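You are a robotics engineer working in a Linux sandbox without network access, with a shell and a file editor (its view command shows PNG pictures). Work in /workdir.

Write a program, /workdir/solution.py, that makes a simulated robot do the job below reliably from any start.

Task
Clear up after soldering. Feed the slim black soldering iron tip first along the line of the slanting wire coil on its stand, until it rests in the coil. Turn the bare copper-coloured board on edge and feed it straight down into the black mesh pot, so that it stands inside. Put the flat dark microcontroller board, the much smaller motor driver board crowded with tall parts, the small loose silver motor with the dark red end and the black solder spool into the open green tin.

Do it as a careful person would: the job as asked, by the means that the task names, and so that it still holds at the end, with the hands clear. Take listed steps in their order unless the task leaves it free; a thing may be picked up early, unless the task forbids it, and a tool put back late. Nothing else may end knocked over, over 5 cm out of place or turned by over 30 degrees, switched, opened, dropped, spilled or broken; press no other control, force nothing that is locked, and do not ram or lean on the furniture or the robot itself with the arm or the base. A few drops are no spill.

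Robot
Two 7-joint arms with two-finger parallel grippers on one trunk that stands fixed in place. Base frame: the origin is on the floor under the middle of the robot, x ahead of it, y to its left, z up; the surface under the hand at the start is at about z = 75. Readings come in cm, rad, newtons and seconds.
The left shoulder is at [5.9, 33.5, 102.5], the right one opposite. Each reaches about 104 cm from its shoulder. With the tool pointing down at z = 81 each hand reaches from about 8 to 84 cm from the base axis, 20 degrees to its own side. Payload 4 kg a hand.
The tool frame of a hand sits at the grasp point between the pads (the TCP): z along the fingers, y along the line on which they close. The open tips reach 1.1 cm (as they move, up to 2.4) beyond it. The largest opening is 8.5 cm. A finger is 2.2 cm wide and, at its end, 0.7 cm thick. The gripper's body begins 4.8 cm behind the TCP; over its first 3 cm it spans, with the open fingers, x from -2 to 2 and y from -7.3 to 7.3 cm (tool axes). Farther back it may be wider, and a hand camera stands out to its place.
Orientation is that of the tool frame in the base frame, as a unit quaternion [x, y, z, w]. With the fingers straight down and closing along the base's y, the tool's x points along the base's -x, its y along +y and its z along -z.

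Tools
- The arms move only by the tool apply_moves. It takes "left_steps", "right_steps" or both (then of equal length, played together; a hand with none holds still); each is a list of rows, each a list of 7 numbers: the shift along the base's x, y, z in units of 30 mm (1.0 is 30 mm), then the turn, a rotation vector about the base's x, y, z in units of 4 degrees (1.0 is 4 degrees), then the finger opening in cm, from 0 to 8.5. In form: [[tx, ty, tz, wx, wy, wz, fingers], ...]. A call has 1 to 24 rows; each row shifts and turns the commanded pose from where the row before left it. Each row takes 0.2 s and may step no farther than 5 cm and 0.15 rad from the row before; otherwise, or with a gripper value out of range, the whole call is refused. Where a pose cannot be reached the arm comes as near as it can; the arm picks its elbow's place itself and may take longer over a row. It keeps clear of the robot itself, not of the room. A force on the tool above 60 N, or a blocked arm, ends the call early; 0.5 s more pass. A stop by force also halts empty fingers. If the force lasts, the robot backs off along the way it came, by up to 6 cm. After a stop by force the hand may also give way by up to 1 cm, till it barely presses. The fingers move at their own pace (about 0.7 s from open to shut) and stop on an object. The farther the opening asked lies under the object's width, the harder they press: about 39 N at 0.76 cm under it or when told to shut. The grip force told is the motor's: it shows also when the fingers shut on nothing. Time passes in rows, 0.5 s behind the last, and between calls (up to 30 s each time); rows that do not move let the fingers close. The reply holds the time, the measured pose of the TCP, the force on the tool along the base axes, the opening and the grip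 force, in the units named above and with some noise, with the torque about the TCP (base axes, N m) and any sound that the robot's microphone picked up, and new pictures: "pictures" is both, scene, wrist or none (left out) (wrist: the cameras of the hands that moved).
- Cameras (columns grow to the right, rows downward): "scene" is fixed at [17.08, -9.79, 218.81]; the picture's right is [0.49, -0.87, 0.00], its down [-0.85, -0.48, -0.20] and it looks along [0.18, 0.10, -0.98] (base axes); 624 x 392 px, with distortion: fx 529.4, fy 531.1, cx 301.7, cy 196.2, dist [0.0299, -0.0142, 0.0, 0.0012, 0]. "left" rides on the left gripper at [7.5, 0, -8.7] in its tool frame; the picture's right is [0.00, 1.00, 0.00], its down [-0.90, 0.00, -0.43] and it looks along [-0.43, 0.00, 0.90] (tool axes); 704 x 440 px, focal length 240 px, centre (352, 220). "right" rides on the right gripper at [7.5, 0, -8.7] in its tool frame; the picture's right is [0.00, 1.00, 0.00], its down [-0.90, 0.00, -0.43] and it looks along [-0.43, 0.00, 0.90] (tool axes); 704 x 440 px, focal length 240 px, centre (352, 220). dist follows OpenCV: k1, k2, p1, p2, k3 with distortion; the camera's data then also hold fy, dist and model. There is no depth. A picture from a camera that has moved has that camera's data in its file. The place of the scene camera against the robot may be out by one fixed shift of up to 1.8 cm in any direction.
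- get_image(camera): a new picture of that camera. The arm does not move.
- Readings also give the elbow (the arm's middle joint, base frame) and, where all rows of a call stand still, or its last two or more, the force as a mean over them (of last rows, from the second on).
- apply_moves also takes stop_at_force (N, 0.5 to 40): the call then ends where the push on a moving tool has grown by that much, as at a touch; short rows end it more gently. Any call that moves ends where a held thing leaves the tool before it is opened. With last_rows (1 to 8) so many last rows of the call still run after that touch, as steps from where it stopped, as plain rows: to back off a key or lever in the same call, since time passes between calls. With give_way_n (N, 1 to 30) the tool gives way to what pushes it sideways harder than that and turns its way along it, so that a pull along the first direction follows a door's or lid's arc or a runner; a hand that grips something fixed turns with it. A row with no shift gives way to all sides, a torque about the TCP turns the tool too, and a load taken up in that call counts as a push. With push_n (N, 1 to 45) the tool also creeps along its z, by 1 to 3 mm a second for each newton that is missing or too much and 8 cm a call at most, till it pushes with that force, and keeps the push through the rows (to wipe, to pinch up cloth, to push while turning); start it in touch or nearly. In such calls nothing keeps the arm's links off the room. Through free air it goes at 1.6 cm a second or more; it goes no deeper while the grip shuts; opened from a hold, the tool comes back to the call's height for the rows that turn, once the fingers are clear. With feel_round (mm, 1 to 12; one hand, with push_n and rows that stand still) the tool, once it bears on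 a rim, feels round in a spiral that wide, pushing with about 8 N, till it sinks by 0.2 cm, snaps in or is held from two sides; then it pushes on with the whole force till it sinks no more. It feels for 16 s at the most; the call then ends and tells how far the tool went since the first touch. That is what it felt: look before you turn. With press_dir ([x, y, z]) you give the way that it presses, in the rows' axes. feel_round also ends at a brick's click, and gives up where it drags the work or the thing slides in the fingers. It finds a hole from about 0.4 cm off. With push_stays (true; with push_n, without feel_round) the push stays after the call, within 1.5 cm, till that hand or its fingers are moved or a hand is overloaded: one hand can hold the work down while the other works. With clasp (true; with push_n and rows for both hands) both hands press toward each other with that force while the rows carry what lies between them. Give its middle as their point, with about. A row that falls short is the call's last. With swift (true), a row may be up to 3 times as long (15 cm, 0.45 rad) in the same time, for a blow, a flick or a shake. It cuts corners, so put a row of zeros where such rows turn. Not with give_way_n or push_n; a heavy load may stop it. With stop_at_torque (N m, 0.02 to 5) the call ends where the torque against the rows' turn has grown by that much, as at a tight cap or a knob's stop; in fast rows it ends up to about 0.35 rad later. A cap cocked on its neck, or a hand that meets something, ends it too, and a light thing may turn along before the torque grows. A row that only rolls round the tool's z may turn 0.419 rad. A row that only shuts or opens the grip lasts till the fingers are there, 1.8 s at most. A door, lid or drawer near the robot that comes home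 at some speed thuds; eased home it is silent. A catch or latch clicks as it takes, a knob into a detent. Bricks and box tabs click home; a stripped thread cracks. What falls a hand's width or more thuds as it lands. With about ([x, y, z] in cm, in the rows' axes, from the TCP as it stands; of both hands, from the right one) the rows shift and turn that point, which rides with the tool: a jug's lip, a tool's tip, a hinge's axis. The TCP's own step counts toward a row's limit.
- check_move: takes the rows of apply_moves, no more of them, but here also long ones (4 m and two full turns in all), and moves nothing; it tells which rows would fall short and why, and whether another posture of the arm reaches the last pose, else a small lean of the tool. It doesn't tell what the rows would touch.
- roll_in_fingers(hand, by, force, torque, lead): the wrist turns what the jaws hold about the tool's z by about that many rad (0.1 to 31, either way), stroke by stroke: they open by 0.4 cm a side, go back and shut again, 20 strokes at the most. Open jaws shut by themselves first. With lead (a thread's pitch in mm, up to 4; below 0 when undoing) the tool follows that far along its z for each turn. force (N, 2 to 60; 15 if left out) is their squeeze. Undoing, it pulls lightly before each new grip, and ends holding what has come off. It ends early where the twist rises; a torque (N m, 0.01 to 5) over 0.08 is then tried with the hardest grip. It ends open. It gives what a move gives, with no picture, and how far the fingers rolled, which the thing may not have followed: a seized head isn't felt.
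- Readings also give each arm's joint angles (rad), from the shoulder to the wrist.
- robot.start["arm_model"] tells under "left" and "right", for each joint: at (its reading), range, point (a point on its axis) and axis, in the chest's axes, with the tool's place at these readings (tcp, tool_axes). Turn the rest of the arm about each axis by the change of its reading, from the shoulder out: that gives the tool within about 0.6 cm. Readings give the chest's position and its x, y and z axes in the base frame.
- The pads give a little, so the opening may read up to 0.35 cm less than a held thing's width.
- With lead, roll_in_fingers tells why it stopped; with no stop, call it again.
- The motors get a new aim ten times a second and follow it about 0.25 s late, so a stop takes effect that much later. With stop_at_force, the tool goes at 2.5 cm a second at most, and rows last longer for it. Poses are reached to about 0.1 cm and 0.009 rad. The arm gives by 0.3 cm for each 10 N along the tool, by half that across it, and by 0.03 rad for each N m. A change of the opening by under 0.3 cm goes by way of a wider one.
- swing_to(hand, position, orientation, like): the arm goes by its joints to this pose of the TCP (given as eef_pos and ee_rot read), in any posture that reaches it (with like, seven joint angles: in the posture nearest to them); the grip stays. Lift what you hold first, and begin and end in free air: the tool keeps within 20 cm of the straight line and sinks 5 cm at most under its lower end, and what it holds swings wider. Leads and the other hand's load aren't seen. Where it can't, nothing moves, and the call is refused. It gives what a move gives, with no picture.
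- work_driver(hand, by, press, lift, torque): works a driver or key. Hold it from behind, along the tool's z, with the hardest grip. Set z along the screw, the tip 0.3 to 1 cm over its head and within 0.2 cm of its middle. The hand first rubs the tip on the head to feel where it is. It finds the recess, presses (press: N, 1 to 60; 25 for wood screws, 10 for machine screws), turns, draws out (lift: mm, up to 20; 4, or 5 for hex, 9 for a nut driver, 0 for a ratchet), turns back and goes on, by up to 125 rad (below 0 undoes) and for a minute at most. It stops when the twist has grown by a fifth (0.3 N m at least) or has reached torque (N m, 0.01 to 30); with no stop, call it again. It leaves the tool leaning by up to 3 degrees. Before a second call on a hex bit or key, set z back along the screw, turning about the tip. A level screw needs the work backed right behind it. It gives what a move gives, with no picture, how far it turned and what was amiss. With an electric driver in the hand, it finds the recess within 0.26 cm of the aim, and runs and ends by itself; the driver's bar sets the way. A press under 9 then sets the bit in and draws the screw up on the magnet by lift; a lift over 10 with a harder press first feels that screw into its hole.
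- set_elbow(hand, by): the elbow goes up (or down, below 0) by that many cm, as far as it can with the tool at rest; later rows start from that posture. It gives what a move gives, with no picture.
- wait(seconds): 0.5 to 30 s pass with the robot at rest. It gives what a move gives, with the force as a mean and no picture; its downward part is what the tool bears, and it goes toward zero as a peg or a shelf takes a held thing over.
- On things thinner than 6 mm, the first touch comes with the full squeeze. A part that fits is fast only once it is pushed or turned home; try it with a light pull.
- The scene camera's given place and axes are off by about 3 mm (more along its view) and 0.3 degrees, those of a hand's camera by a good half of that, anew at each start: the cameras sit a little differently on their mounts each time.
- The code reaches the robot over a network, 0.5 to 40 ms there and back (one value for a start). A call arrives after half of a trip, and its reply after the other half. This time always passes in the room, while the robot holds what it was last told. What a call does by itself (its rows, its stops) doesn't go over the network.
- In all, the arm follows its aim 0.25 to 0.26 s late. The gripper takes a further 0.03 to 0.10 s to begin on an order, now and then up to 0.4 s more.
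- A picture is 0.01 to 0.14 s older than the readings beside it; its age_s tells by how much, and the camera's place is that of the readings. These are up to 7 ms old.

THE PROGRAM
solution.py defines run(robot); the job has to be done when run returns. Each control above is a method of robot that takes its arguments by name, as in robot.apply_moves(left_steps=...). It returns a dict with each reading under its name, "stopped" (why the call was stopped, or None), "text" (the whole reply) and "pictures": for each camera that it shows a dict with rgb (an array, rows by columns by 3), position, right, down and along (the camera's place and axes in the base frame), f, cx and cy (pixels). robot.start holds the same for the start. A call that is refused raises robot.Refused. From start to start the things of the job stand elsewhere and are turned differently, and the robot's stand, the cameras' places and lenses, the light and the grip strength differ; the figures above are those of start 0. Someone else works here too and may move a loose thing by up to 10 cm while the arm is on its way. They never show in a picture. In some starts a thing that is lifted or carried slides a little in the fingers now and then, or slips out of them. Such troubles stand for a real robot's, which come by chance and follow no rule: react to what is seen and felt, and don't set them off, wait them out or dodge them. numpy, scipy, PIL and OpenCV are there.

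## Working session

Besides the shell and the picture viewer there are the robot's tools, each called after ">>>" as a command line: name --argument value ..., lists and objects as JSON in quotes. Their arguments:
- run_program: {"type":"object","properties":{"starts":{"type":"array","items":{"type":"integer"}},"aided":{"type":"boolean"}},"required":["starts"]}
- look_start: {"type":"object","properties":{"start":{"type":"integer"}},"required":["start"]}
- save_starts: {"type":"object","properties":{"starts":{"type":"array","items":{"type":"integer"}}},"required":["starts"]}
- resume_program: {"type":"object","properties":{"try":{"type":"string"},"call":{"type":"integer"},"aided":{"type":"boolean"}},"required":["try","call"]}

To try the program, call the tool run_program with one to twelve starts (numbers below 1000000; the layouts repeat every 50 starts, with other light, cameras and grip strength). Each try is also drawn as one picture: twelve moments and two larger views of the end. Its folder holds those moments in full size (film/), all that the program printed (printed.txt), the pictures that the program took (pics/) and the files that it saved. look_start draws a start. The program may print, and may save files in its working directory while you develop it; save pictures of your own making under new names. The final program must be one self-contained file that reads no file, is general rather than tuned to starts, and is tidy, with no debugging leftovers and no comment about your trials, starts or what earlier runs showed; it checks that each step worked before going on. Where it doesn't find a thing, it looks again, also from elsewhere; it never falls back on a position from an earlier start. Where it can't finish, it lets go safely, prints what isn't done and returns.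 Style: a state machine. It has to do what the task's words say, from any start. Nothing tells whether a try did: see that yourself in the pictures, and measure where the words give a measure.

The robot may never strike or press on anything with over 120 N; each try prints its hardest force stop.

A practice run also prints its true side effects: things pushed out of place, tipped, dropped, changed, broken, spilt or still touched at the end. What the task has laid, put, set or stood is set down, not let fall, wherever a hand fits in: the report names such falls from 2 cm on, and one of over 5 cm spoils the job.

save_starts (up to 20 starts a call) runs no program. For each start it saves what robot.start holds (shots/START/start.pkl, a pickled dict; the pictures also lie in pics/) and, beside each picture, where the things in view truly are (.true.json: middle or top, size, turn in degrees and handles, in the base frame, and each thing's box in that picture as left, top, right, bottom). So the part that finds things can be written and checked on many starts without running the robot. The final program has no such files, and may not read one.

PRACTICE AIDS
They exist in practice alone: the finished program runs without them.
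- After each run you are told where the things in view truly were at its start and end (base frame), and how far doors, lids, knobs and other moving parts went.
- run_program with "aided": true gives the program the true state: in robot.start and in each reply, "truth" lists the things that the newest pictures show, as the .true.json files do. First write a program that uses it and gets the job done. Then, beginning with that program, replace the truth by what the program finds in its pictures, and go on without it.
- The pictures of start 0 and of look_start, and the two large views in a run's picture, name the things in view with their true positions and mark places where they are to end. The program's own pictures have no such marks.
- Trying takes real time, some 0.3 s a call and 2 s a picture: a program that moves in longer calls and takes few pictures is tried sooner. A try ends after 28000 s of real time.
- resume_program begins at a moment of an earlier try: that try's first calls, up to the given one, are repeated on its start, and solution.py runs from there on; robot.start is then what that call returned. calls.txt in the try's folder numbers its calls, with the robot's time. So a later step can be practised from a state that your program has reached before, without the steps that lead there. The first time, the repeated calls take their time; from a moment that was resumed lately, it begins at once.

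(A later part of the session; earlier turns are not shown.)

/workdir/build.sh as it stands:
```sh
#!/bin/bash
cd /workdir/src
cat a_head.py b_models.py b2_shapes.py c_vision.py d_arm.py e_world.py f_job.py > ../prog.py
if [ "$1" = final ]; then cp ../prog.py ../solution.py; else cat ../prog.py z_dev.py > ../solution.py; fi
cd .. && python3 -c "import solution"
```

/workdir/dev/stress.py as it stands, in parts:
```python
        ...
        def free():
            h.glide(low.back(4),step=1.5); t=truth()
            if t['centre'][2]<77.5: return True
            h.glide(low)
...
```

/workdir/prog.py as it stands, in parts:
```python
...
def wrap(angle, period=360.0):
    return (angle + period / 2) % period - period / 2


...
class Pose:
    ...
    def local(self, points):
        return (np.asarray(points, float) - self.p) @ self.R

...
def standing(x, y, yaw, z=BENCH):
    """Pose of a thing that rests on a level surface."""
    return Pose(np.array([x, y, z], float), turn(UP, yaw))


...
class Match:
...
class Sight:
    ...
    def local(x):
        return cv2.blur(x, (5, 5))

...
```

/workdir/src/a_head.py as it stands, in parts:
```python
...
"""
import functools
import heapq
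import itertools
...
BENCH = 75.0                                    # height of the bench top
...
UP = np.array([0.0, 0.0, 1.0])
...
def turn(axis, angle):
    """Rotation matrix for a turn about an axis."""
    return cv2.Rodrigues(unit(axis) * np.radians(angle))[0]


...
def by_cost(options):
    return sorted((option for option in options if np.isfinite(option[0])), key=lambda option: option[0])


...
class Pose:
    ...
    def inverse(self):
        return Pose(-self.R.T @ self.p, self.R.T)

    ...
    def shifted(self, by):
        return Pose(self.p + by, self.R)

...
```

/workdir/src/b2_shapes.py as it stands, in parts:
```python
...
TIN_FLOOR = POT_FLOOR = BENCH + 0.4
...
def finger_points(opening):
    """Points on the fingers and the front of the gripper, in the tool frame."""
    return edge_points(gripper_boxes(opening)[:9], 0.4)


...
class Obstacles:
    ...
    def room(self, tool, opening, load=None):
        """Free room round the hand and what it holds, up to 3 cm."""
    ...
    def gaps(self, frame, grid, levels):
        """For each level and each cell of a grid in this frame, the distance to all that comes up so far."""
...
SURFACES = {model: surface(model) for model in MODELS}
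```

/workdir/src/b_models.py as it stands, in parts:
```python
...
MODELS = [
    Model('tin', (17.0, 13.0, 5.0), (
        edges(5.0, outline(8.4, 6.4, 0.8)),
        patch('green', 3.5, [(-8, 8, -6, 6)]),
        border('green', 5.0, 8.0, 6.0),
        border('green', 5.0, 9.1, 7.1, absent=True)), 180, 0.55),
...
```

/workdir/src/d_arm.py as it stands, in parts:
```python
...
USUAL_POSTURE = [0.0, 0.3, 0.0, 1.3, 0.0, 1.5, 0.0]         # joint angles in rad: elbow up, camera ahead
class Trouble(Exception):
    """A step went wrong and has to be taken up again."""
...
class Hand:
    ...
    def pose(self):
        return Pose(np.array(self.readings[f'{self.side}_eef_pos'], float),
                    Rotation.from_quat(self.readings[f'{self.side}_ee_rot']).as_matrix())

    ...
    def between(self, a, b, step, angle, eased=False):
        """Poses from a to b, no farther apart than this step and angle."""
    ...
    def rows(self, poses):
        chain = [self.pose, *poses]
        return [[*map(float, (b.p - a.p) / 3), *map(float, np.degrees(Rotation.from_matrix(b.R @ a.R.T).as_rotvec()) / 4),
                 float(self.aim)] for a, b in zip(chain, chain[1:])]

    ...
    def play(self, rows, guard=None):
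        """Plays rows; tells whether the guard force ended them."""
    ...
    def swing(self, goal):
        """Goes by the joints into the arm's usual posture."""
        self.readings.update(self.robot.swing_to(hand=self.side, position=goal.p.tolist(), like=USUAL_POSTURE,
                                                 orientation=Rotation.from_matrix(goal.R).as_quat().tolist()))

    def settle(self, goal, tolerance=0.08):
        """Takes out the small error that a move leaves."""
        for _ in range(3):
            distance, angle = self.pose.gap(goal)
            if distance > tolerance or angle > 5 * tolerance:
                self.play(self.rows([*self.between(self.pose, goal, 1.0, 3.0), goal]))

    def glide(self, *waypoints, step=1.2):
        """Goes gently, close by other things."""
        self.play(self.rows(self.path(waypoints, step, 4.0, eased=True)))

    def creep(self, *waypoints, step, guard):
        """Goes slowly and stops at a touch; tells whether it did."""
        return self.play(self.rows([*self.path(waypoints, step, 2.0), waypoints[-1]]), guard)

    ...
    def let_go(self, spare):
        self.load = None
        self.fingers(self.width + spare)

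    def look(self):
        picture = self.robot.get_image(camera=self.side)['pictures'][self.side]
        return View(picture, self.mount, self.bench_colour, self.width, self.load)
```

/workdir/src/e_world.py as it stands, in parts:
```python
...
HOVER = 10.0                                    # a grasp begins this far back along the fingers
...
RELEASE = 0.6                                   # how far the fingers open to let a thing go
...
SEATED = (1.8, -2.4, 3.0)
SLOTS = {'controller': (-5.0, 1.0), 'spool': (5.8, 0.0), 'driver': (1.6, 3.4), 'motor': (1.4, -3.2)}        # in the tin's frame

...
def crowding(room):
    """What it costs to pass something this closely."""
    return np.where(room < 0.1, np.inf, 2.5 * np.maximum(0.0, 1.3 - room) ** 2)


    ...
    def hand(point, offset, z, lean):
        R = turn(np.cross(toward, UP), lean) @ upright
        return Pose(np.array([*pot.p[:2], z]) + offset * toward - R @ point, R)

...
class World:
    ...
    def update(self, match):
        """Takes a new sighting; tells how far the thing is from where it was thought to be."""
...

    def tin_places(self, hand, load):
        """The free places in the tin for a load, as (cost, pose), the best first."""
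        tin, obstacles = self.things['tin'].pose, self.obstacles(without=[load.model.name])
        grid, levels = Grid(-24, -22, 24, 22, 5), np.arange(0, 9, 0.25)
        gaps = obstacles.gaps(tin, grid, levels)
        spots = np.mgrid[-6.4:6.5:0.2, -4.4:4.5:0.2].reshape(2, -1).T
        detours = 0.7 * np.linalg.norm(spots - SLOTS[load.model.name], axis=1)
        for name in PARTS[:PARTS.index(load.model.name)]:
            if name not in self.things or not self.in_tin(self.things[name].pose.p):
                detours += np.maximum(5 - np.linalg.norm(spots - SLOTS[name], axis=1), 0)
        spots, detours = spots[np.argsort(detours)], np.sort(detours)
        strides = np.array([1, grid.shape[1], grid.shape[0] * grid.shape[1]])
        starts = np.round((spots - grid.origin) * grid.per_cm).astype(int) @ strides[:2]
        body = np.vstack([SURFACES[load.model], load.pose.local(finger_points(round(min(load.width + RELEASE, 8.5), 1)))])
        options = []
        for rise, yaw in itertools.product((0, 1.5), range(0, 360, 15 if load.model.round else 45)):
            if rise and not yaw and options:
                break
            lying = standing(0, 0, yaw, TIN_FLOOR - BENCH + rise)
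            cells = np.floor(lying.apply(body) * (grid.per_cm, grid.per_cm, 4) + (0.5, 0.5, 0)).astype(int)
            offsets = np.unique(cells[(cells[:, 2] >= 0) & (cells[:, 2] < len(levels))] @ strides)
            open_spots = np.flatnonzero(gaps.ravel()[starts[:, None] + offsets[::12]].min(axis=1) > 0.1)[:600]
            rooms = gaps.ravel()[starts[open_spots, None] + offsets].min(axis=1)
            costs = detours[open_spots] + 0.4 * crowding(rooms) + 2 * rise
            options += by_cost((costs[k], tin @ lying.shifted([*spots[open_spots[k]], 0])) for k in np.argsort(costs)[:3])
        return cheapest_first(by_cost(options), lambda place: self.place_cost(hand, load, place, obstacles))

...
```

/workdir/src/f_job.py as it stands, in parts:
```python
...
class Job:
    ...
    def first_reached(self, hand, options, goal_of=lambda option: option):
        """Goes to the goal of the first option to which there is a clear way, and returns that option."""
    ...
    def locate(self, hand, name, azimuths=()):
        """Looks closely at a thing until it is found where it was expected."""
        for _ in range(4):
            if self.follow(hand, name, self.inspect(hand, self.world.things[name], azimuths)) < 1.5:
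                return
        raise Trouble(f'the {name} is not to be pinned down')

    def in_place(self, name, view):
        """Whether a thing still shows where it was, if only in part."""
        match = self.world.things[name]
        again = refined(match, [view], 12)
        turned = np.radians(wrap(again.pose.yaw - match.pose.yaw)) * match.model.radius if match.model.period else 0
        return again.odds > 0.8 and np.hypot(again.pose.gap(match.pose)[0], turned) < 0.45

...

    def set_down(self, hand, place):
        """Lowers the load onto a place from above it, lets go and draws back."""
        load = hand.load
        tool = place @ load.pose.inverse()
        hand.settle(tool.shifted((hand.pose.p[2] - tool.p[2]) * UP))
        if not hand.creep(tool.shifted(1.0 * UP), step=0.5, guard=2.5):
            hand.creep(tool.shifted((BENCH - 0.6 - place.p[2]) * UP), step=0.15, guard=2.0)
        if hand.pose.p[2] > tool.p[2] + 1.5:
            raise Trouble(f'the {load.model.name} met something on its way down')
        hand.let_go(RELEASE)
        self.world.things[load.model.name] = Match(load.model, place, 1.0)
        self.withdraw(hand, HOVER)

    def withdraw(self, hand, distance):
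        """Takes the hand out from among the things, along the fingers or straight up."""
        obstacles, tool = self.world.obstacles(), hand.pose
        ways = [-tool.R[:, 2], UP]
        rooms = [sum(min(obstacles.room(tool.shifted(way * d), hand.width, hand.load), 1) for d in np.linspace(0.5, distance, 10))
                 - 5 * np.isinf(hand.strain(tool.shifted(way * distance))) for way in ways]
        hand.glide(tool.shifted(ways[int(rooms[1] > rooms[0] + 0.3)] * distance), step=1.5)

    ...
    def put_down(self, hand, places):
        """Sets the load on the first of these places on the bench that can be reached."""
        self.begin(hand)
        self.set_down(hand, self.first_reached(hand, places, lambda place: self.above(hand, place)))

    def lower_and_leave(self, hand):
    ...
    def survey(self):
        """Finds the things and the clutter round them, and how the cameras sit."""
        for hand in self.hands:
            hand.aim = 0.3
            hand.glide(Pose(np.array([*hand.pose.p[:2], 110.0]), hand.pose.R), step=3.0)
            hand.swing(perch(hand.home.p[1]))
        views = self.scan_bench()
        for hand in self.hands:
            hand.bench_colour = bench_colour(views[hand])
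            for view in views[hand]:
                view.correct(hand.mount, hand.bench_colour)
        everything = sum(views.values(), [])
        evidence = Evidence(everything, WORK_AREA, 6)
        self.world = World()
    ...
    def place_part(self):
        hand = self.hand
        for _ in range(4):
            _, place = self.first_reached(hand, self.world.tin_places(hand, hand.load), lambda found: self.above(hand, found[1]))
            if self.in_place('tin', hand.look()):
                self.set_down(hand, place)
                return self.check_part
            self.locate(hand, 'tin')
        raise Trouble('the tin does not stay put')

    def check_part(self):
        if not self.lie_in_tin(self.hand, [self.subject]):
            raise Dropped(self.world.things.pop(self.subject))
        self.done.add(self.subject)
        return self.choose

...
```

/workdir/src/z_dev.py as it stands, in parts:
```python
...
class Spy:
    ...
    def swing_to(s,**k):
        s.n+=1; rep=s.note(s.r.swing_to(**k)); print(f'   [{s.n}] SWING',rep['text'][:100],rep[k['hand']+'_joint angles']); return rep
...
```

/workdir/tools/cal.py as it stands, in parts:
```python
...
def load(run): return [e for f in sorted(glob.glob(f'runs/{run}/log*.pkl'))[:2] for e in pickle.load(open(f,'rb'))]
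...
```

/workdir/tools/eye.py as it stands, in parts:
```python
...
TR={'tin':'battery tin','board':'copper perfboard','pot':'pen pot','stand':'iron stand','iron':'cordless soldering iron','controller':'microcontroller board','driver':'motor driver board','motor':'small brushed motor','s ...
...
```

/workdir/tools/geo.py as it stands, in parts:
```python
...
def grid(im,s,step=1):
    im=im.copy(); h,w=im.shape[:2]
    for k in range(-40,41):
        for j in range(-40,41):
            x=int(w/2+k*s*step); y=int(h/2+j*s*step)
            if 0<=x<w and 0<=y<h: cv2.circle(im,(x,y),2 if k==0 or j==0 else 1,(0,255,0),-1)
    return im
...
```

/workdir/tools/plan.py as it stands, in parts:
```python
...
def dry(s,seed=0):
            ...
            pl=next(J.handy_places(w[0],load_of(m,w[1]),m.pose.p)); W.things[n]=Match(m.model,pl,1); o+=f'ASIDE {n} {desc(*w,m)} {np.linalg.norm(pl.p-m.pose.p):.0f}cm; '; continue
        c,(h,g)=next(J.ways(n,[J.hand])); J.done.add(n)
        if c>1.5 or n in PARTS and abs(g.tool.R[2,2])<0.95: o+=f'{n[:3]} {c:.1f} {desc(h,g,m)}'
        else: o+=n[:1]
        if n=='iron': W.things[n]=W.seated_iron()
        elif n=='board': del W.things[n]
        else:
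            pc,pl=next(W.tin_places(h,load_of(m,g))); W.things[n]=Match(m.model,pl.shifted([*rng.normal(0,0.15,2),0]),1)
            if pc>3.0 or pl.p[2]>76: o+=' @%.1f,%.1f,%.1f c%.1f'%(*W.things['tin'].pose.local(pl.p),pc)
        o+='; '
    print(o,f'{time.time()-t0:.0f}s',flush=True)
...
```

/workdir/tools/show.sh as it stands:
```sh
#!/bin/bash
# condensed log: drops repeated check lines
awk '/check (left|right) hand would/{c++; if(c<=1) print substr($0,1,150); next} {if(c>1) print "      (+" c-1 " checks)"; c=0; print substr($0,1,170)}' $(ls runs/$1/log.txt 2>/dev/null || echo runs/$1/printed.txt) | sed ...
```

```bash
cd /workdir; tools/show.sh 035_start122 | awk '/take_part controller/{f=1} f{print; n++} n>52{exit}' | cut -c1-150; echo; grep -E "survey tin|tin#|in_place|HELD (con|spo)" runs/035_start102/log.txt | cut -c1-120
```

```text
[195] take_part controller/controller t=288.9 cpu=80
controller: it found no way there; nothing moved
[200] recover controller/controller t=294.8 cpu=80
[200] take_part controller/controller t=294.8 cpu=81
   [203] WRIST left [-0.8  0.4 -1.1  1.2  0.3  1.7 -0.2]
   [203] SWING clock: 311.5
left_eef_pos: [46.03, 36.02, 115.97]
left_ee_rot: [1.0, 0.0, 0.002, 0.0]
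left_contact_f [-0.778, 0.374, -1.105, 1.23, 0.337, 1.723, -0.241]
   [207] spot r2.5 v1 controller#5 0.46 seen 0.90 [37.98  4.67 75.  ] -28 err [-0.02 -0.03] -1.0
   [210] spot r2.5 v1 controller#5 0.45 seen 0.49 [37.94  4.66 75.  ] -29 err [-0.06 -0.04] -1.6
   [216] fingers left 4.30 w5.58 g27.7 F[-0.6, 0.5, 0.2] p[37.69  4.2  77.39] z[ 0.19  0.36 -0.91] az-119
   [217] HELD controller off [-0.04 -0.01  0.02] -0.1 w 5.58 z 81.3
[217] place_part controller/controller t=332.1 cpu=83
   [221] in_place tin True
   [224] 349.1 left STOP p[49.38, 8.11, 77.81] F[-0.2, -0.7, -0.2] w5.58
   [225] fingers left 6.18 w6.19 g0.1 F[0.2, 0.5, 0.6] p[49.38  8.11 77.81] z[-0.28 -0.3  -0.91] az45
[226] check_part controller/controller t=353.1 cpu=83
   [229] spot r2.5 v1 tin#0 0.93 seen 0.95 [50.36 11.13 75.  ] 90 err [-0.14  0.13] 0.1
   [229] spot r3.5 v1 controller#5 0.74 seen 0.97 [49.    7.63 75.4 ] 137 err [ 0.   -0.07] 0.7
[229] take_part spool/spool t=354.8 cpu=86
   [232] spot r2.5 v1 spool#8 0.72 seen 0.88 [49.52 53.38 75.  ] 2 err [0.02 0.08] 0.3
   [235] spot r2.5 v1 spool#8 0.36 seen 0.75 [49.34 55.55 75.  ] 4 err [-0.16  2.25] -0.1
   [235] spot r14 v1 spool#8 0.32 seen 0.85 [49.3  56.09 75.  ] -2 err [-0.2   2.79] 0.1
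   [244] spot r2.5 v2 spool#8 0.90 seen 0.99 [49.49 53.24 75.  ] -2 err [-0.01 -0.06] -0.3
   [247] spot r2.5 v1 spool#8 0.72 seen 0.88 [49.52 53.33 75.  ] 3 err [0.02 0.03] -0.4
   [250] spot r2.5 v1 spool#8 0.35 seen 0.74 [49.3  55.26 75.  ] 12 err [-0.2   1.96] -0.0
   [250] spot r14 v1 spool#8 0.35 seen 0.74 [49.32 55.28 75.  ] 5 err [-0.18  1.98] -0.4
   [257] fingers left 3.10 w4.27 g27.5 F[-0.2, -0.3, 0.4] p[49.33 54.06 77.76] z[ 0.06 -0.4  -0.91] az99
   [258] HELD spool off [-0.05  0.01 -0.04] -0.1 w 4.27 z 81.2
[258] place_part spool/spool t=406.8 cpu=97
spool: no clear way for the left hand
[258] recover spool/spool t=406.8 cpu=109
   [265] 437.7 left STOP p[47.7, 36.68, 77.75] F[1.2, 0.3, 0.4] w4.27
   [266] fingers left 4.87 w4.85 g0.0 F[0.3, -0.7, -0.4] p[47.7  36.68 77.76] z[ 0.2  -0.35 -0.92] az120
[267] take_part spool/spool t=441.5 cpu=116
   [270] spot r2.5 v1 spool#8 0.85 seen 0.97 [48.03 36.03 75.  ] 4 err [-0.07  0.03] 0.4
   [273] spot r2.5 v1 spool#8 0.76 seen 0.96 [48.07 35.92 75.  ] 4 err [-0.03 -0.08] -0.4
   [279] fingers left 3.10 w4.24 g27.4 F[-0.6, -0.5, 0.9] p[48.16 35.91 77.44] z[ 0. -0. -1.] az30
   [280] HELD spool off [0.01 0.03 0.02] 0.0 w 4.24 z 81.3
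[280] place_part spool/spool t=459.6 cpu=117
   [284] in_place tin True
   [288] 473.8 left STOP p[50.27, 16.0, 77.83] F[0.7, 0.7, -0.5] w4.24
   [289] fingers left 4.84 w4.84 g0.0 F[0.1, 0.1, 0.4] p[50.26 16.   77.83] z[ 0.  0. -1.] az-90
[290] check_part spool/spool t=478.1 cpu=118
   [293] spot r2.5 v1 tin#0 0.90 seen 0.93 [50.32 11.14 75.  ] 90 err [-0.18  0.14] 0.2
   [293] spot r3.5 v1 spool#8 0.73 seen 0.97 [50.19 16.09 75.4 ] 6 err [-0.11 -0.01] 0.3
[293] take_part driver/driver t=479.1 cpu=119
   [296] spot r2.5 v1 driver#6 0.42 seen 0.97 [65.39 16.76 75.  ] 107 err [-0.01 -0.24] 0.7
   [299] spot r2.5 v1 driver#6 0.30 seen 0.96 [65.58 17.08 75.  ] 116 err [0.18 0.08] 10.1
   [299] spot r14 v1 driver#6 0.31 seen 0.96 [65.5  17.09 75.  ] 121 err [0.1  0.09] 15.2
   [306] spot r2.5 v2 driver#6 0.69 seen 0.99 [65.37 16.96 75.  ] 104 err [-0.03 -0.04] -2.2
   [309] spot r2.5 v1 driver#6 0.45 seen 0.97 [65.37 16.86 75.  ] 106 err [-0.03 -0.14] 0.1

   survey tin#0 0.85 seen 1.00 [46.66 22.3  75.  ] 130 err [-0.14  0.  ] -0.0
   [213] HELD controller off [ 0.28 -0.08 -0.  ] 0.9 w 5.55 z 81.2
   [216] in_place tin True
   [241] HELD controller off [ 0.09 -0.01 -0.07] 1.0 w 5.55 z 81.3
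   [244] in_place tin True
   [247] HELD controller off [0.14 0.01 0.17] -0.1 w 5.5 z 76.3
   [253] spot r2.5 v1 tin#0 0.94 seen 0.95 [46.77 22.18 75.  ] 130 err [-0.03 -0.12] -0.3
   [284] HELD spool off [-0.18  0.05  0.14] -0.3 w 4.32 z 81.3
   [287] in_place tin True
   [290] HELD spool off [-0.2  -0.01  0.11] 4.7 w 4.32 z 79.9
   [314] HELD spool off [ 0.   -0.01 -0.04] 0.0 w 4.35 z 81.3
   [318] in_place tin True
   [326] spot r2.5 v1 tin#0 0.91 seen 0.92 [46.76 22.19 75.  ] 130 err [-0.04 -0.11] -0.3
   [345] in_place tin True
   [352] spot r2.5 v1 tin#0 0.89 seen 0.97 [46.76 22.21 75.  ] 130 err [-0.04 -0.09] -0.1
   [370] in_place tin True
   [378] spot r2.5 v1 tin#0 0.88 seen 0.97 [46.76 22.2  75.  ] 130 err [-0.04 -0.1 ] -0.2
   [381] spot r2.5 v1 tin#0 0.87 seen 0.97 [46.62 22.12 75.  ] 130 err [-0.18 -0.18] -0.2
```

```bash
cd /workdir; cat tools/eye.py | head -30; grep -n "Model(" src/b_models.py | cut -c1-150; python3 - <<'E'
from tools.eye import *
L=[e for f in sorted(glob.glob('runs/035_start102/log*.pkl')) for e in pickle.load(open(f,'rb'))]
for e in L:
    if e['n'] in (216,244,287,318):
        tool=Pose(*e['tool']); ld=e['load']; P=tool@Pose(ld[1],ld[2]); tin=Pose(*e['things']['tin'][1:]); T=e['truth']
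        tt=standing(*T['battery tin']['centre'][:2],T['battery tin']['yaw'])
        print(e['n'],'tin est',tin.p.round(2),round(tin.yaw,1),'load local',tin.local(P.p).round(2),round(wrap(P.yaw-tin.yaw),1),'tool y',(tin.R.T@tool.R[:,1]).round(2),'z',(tin.R.T@tool.R[:,2]).round(2),'true local',tt.local(T[TR[MODELS[ld[0]].name]]['centre']).round(2),T[TR[MODELS[ld[0]].name]]['size'],T['battery tin']['size'])
E
```

```text
import numpy as np,time,sys,os,pickle
from tools.dat import *
from prog import *
TR={'tin':'battery tin','board':'copper perfboard','pot':'pen pot','stand':'iron stand','iron':'cordless soldering iron','controller':'microcontroller board','driver':'motor driver board','motor':'small brushed motor','spool':'solder spool'}
def tpose(T,n):
    t=T[TR[n]]; return t['centre'][0],t['centre'][1],t['yaw']+(90 if n=='iron' else 0)
def err(m,T):
    x,y,a=tpose(T,m.model.name); return np.hypot(m.pose.p[0]-x,m.pose.p[1]-y),(wrap(m.pose.yaw-a,m.model.period) if m.model.period else 0)
I=Pose(np.zeros(3))
np.set_printoptions(precision=2,suppress=True,linewidth=200)
def load_in(s): return s['load'] and Load(MODELS[s['load'][0]],Pose(*s['load'][1:3]),s['load'][3])
def view(s,L):
    last=[x for x in L if x['cam']==s['cam']][-1]
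    return View(s['pic'],Pose(*last['mount']),last['colour'],s['width'],load_in(s))
_log=log
def log(run):
    L=_log(run)
    if 'mount' not in L[0]:
        for cam in ('left','right'):
            M=[s for s in L if s['cam']==cam]
            for s in M: s['width']=float(np.clip(s['rd'][cam+'_grip_width'],0,8.5)); s['load']=None; s['mount']=(np.zeros(3),np.eye(3))
            col=bench_colour([View(s['pic'],I,np.full(3,40.),s['width']) for s in M if s['tag']=='survey'])
            for s in M: s['colour']=col
    return L
100:    Model('tin', (17.0, 13.0, 5.0), (
105:    Model('board', (5.0, 6.6, 0.16), (
110:    Model('pot', (8.0, 8.0, 9.8), (
114:    Model('stand', (6.0, 3.0, 6.4), (
118:    Model('iron', (12.5, 1.3, 1.3), (
133:    Model('controller', (5.6, 6.9, 1.4), (
141:    Model('driver', (4.4, 2.4, 2.7), (
155:    Model('motor', (2.4, 2.8, 2.4), (
165:    Model('spool', (4.4, 4.4, 3.4), (
171:    Model('propeller', (22.8, 2.4, 24.3), (
177:    Model('controller', (5.6, 6.9, 1.4), (      # on its back
182:    Model('driver', (4.4, 4.4, 2.4), (          # on its side
187:    Model('motor', (2.4, 2.4, 2.8), (           # on its end
192:    Model('spool', (4.6, 4.6, 3.4), (           # on its head
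216 tin est [46.61 22.15 75.  ] 129.9 load local [-4.33  0.08  6.36] 90.1 tool y [-0.  1.  0.] z [ 0.  0. -1.] true local [-4.63  0.23  7.1 ] [5.6, 6.9, 1.4] [17.0, 13.0, 5.0]
244 tin est [46.61 22.15 75.  ] 129.9 load local [-4.38  0.    6.43] 89.5 tool y [ 0.01  1.   -0.  ] z [ 0. -0. -1.] true local [-4.42  0.18  7.2 ] [5.6, 6.9, 1.4] [17.0, 13.0, 5.0]
287 tin est [46.77 22.18 75.  ] 129.7 load local [5.62 0.17 6.29] -75.2 tool y [ 0.  1. -0.] z [ 0.41 -0.   -0.91] true local [5.8  0.22 8.  ] [4.4, 4.4, 3.4] [17.0, 13.0, 5.0]
318 tin est [46.77 22.18 75.  ] 129.7 load local [5.06 0.09 6.23] -179.7 tool y [-0.  1.  0.] z [-0.  0. -1.] true local [4.96 0.15 8.  ] [4.4, 4.4, 3.4] [17.0, 13.0, 5.0]
```

```bash
cd /workdir; python3 - <<'E'
from tools.ed import *
between('e_world.py','''    def tin_places(self, hand, load):''','''        tin, obstacles =''','''    def tin_places(self, hand, load, caution=0.4):
        """The free places in the tin for a load, as (cost, pose), the best first; `caution` is the weight of room."""
''')
between('e_world.py','''        body = np.vstack([SURFACES[load.model], load.pose.local''','''            options += by_cost((costs[k]''','''        bodies = SURFACES[load.model], load.pose.local(finger_points(round(min(load.width + RELEASE, 8.5), 1)))

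        def rooms(body, chosen, skip=1):
            cells = np.floor(body * (grid.per_cm, grid.per_cm, 4) + (0.5, 0.5, 0)).astype(int)
            offsets = np.unique(cells[(cells[:, 2] >= 0) & (cells[:, 2] < len(levels))] @ strides)
            return gaps.ravel()[starts[chosen, None] + offsets[::skip]].min(axis=1)

        options = []
        for rise, yaw in itertools.product((0, 1.5), range(0, 360, 15 if load.model.round else 45)):
            if rise and not yaw and options:
                break
            lying = standing(0, 0, yaw, TIN_FLOOR - BENCH + rise)
            thing, fingers = map(lying.apply, bodies)
            open_spots = np.flatnonzero(rooms(np.vstack([thing, fingers]), np.arange(len(spots)), 12) > 0.1)[:600]
            tight = crowding(rooms(thing, open_spots) - 0.1) + 0.7 * crowding(rooms(fingers, open_spots))
            costs = detours[open_spots] + caution * tight + 2 * rise
''')
between('f_job.py','''    def set_down(self, hand, place):''','''    def withdraw(self''','''    def set_down(self, hand, place):
        """Lowers the load onto a place from above it, lets go and draws back; tells whether the way down was free."""
        load = hand.load
        tool = place @ load.pose.inverse()
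        above = tool.shifted((hand.pose.p[2] - tool.p[2]) * UP)
        hand.settle(above)
        if not hand.creep(tool.shifted(1.0 * UP), step=0.5, guard=2.5):
            hand.creep(tool.shifted((BENCH - 0.6 - place.p[2]) * UP), step=0.15, guard=2.0)
        if hand.pose.p[2] > tool.p[2] + 1.5:
            hand.glide(above)
            return False
        hand.let_go(RELEASE)
        self.world.things[load.model.name] = Match(load.model, place, 1.0)
        self.withdraw(hand, HOVER)
        return True

''')
sub('f_job.py','''        self.set_down(hand, self.first_reached(hand, places, lambda place: self.above(hand, place)))
''','''        place = self.first_reached(hand, places, lambda place: self.above(hand, place))
        if not self.set_down(hand, place):
            self.world.free_spots = self.world.free_spots[np.hypot(*(self.world.free_spots - place.p[:2]).T) > 4]
            raise Trouble(f'the {hand.load.model.name} met something on its way down')
''')
between('f_job.py','''        hand = self.hand
        for _ in range(4):
            _, place =''','''    def check_part(self):''','''        hand = self.hand
        for caution in (0.4, 1.0, 2.5):
            places = self.world.tin_places(hand, hand.load, caution)
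            _, place = self.first_reached(hand, places, lambda found: self.above(hand, found[1]))
            if self.in_place('tin', hand.look()) and self.set_down(hand, place):
                return self.check_part
            self.locate(hand, 'tin')
        raise Trouble(f'the {self.subject} finds no way down into the tin')

''')
sub('d_arm.py','''        """Goes by the joints into the arm's usual posture."""
        self.readings.update(self.robot.swing_to(hand=self.side, position=goal.p.tolist(), like=USUAL_POSTURE,
                                                 orientation=Rotation.from_matrix(goal.R).as_quat().tolist()))
''','''        """Goes by the joints into the arm's usual posture, if the robot finds a way there."""
        with contextlib.suppress(self.robot.Refused):
            self.readings.update(self.robot.swing_to(hand=self.side, position=goal.p.tolist(), like=USUAL_POSTURE,
                                                     orientation=Rotation.from_matrix(goal.R).as_quat().tolist()))

    def untwist(self, height):
        """Goes to this height while the last joint turns to the middle of its range."""
        here, twist = self.pose, np.degrees(self.readings[f'{self.side}_joint angles'][6]) * self.sign
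        self.play(self.rows([Pose(here.p + (height - here.p[2]) * t * UP, here.R @ turn(UP, -twist * t))
                             for t in np.linspace(0, 1, 25)[1:]]))
''')
sub('a_head.py','import functools\n','import contextlib\nimport functools\n')
sub('f_job.py','''            hand.glide(Pose(np.array([*hand.pose.p[:2], 110.0]), hand.pose.R), step=3.0)
''','''            hand.untwist(110)
''')
E
./build.sh; python3 -m tools.plan $(seq 0 19) > /tmp/p1.txt & python3 -m tools.plan $(seq 20 39) > /tmp/p2.txt; wait; cat /tmp/p1.txt /tmp/p2.txt | cut -c1-200
```

```text
0: i; b; c; s; dri 1.6 l-94 p12 r0; mot 2.2 l-71 p-12 r-20 w2.4;  5s
1: i; boa 1.5 l-121 p20 r0; c; s; d; m;  2s
2: i; b; c; spo 2.7 l-77 p-34 r0 w4.4; dri 2.7 l-102 p-12 r0 @-1.8,4.4,0.4 c4.3; m;  7s
3: i; ASIDE board r61 p20 r0 3cm; b; c; s; d; m;  2s
4: i; b; c; s; d; mot 2.0 l22 p0 r10 @1.4,-3.0,0.4 c3.3;  2s
5: iro 3.4 l0 p10 r0; boa 2.2 l-88 p20 r0; c; s; d; m;  2s
6: i; b; c; s; d; mot 2.0 l22 p12 r-10;  3s
7: i; b; con 3.4 l-13 p12 r0 w6.9; s; dri 5.3 l-87 p12 r0 @1.6,-4.2,0.4 c6.5; mot 5.8 l-22 p0 r-10 @3.0,4.0,0.4 c7.1;  11s
8: i; b; c; s; d; mot 4.7 l-72 p-12 r-20 w2.4;  4s
9: i; ASIDE board r-60 p-20 r0 8cm; b; c; s; d; m;  2s
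10: ASIDE controller l-96 p0 r0 w6.9 11cm; i; b; c; s; d; m;  2s
11: i; ASIDE board r27 p20 r0 25cm; b; c; s; m; ASIDE driver r29 p24 r0 3cm; dri 3.0 l-121 p-12 r-10;  13s
12: i; b; c; s; d; mot 3.0 l76 p-24 r18 w2.4;  5s
13: i; b; c; s; d; m;  3s
14: i; ASIDE board r58 p20 r0 5cm; b; c; s; d; mot 2.6 l-17 p0 r-20 @1.4,-2.4,0.4 c3.3;  4s
15: iro 2.5 l0 p10 r0; b; c; s; d; mot 1.9 l38 p12 r20 w2.4;  3s
16: i; b; c; s; d; m;  2s
17: i; ASIDE board r45 p20 r0 11cm; b; c; s; d; m;  3s
18: i; ASIDE board r38 p20 r0 5cm; b; c; s; d; m;  2s
19: iro 1.7 l0 p0 r0; ASIDE board r63 p20 r0 26cm; b; c; s; dri 2.7 l-45 p24 r9 w2.3; m;  6s
20: iro 1.6 l0 p0 r0; ASIDE board r-55 p20 r0 w6.6 15cm; b; c; s; d; m;  6s
21: iro 2.9 l0 p0 r0; b; con 1.5 l-54 p12 r0 @-1.0,1.0,0.4 c3.1; s; dri 3.6 l-116 p0 r-10 @0.6,3.0,1.9 c4.6; mot 3.5 l86 p34 r-8 w2.4 @0.2,-4.4,0.4 c3.3;  9s
22: i; b; con 3.3 r63 p34 r0 @-0.6,1.0,0.4 c3.3; spo 1.4 l81 p34 r0; dri 4.1 l16 p0 r0 @-5.4,0.2,0.4 c6.1; mot 2.4 l30 p0 r-20 @1.2,-4.0,0.4 c3.2;  9s
23: i; b; c; s; d; mot 1.8 l-15 p0 r20;  3s
24: i; ASIDE board r-42 p-20 r0 12cm; b; c; s; dri 4.2 l28 p12 r0; m;  8s
25: i; ASIDE board r35 p-20 r0 4cm; b; c; s; d; m;  2s
26: i; b; c; s; dri 2.6 l10 p12 r0 @2.4,4.4,0.4 c3.9; m;  5s
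27: i; b; c; s; dri 2.7 l7 p12 r0 @2.4,4.4,0.4 c3.2; m;  3s
28: i; b; con 2.5 l8 p0 r0; s; d; m;  3s
29: i; ASIDE board r37 p20 r0 1cm; b; c; s; dri 1.7 l-91 p0 r0; m;  4s
30: i; b; con 3.3 l-90 p0 r0 w6.9 @-2.0,0.0,0.4 c3.3; spo 1.5 l-27 p34 r0; dri 5.3 l-88 p12 r-10 @4.0,-3.2,0.4 c5.8; mot 4.7 l50 p-24 r18 w2.4 @0.6,-3.2,1.9 c4.1;  15s
31 incomplete
32: i; ASIDE board r-93 p-20 r0 w6.6 6cm; b; c; s; d; m;  4s
33: i; ASIDE board r-103 p-20 r0 8cm; b; c; s; d; m @1.6,-4.2,0.4 c3.0;  3s
34: i; ASIDE board r41 p-20 r0 12cm; b; c; spo 1.4 l-82 p-24 r0; dri 2.4 r87 p0 r0; mot 2.5 l-39 p-12 r0 @-0.8,-4.4,0.4 c4.1;  9s
35: i; b; c; s; d; mot 2.0 l-15 p-12 r-10;  3s
36: i; ASIDE board r83 p-20 r0 9cm; b; c; s; d; m;  3s
37: iro 2.9 l0 p10 r0; ASIDE board r66 p-20 r0 4cm; b; c; s; d; mot 2.6 l1 p34 r16 w2.4;  2s
38: i; b; c; s; d; m @2.8,-4.0,0.4 c3.3;  3s
39: i; b; c; s; d; m;  2s
```

```bash
cd /workdir; python3 - <<'E'
from tools.ed import *
sub('e_world.py',"        detours = 0.7 * np.linalg.norm(spots - SLOTS[load.model.name], axis=1)\n","        detours = 0.35 * load.model.radius * np.linalg.norm(spots - SLOTS[load.model.name], axis=1)\n")
sub('e_world.py',"0.7 * crowding(rooms(fingers","0.5 * crowding(rooms(fingers")
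sub('e_world.py',"SLOTS = {'controller': (-5.0, 1.0), 'spool': (5.8, 0.0), 'driver': (1.6, 3.4), 'motor': (1.4, -3.2)}","SLOTS = {'controller': (-4.4, 0.6), 'spool': (5.3, 0.0), 'driver': (1.6, 3.6), 'motor': (1.4, -3.4)}")
E
./build.sh; grep -n "def radius" -A3 src/b_models.py; sed -i 's/if pc>3.0 or pl.p\[2\]>76/if pc>3.0 or pl.p[2]>76 or n=="controller"/' tools/plan.py; python3 -m tools.plan 2 4 7 11 14 21 22 > /tmp/p1.txt & python3 -m tools.plan 24 26 27 30 34 38 0 > /tmp/p2.txt; wait; cat /tmp/p1.txt /tmp/p2.txt | cut -c1-200
```

```text
76:    def radius(self):
77-        return max(np.linalg.norm(m.points, axis=1).max() for m in self.marks)
78-
79-
2: i; b; c @-4.0,0.2,0.4 c2.2; spo 2.2 l-77 p-34 r0 w4.4; dri 5.1 l-102 p-12 r0 @-1.8,4.4,0.4 c6.6; m;  7s
4: i; b; c @-4.0,0.2,0.4 c2.2; s; d; m;  3s
7: i; b; con 4.4 l-13 p12 r0 w6.9 @-3.0,1.0,0.4 c3.9; s; m; dri 4.1 l3 p0 r10 @1.6,3.6,1.9 c4.5;  8s
11: i; ASIDE board r27 p20 r0 25cm; b; c @-4.0,0.2,0.4 c2.2; s; m; ASIDE driver r29 p24 r0 3cm; dri 2.8 l61 p-12 r10;  11s
14: i; ASIDE board r58 p20 r0 5cm; b; c @-4.0,0.2,0.4 c2.2; s; d; mot 1.5 l-17 p0 r-20;  4s
21: iro 2.9 l0 p0 r0; b; con 2.5 r-54 p0 r0 @-4.0,0.2,0.4 c4.0; s; dri 1.6 l-116 p0 r-10; mot 1.9 l85 p24 r-9 w2.4;  5s
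22: i; b; con 4.5 l-117 p-24 r0 @-3.2,1.2,0.4 c3.8; spo 1.4 l81 p34 r0; d; m;  5s
24: i; ASIDE board r-42 p-20 r0 12cm; b; c @-4.0,0.2,0.4 c2.2; s; dri 4.3 l-63 p-12 r-10 w2.3; m;  7s
26: i; b; c @-4.0,0.2,0.4 c2.2; s; dri 2.3 l-80 p0 r-10; m;  3s
27: i; b; c @-4.0,0.2,0.4 c2.2; s; dri 3.0 l7 p12 r0 @2.2,4.4,0.4 c3.5; m;  3s
30: i; b; con 4.4 l-90 p-12 r0 w6.9 @-3.0,1.0,0.4 c3.9; spo 1.4 l-27 p34 r0; m; dri 3.6 l-89 p0 r-10 @1.6,3.6,1.9 c4.6;  10s
34: i; ASIDE board r41 p-20 r0 12cm; b; c @-4.0,0.2,0.4 c2.2; spo 1.4 l-82 p-24 r0; m; dri 5.1 r88 p12 r-10 @1.0,3.2,1.9 c4.7;  8s
38: i; b; c @-4.0,0.2,0.4 c2.2; s; d; m;  2s
0: i; b; c @-4.0,0.2,0.4 c2.2; s; dri 1.6 l-4 p0 r10; mot 1.6 l-69 p0 r-20;  3s
```

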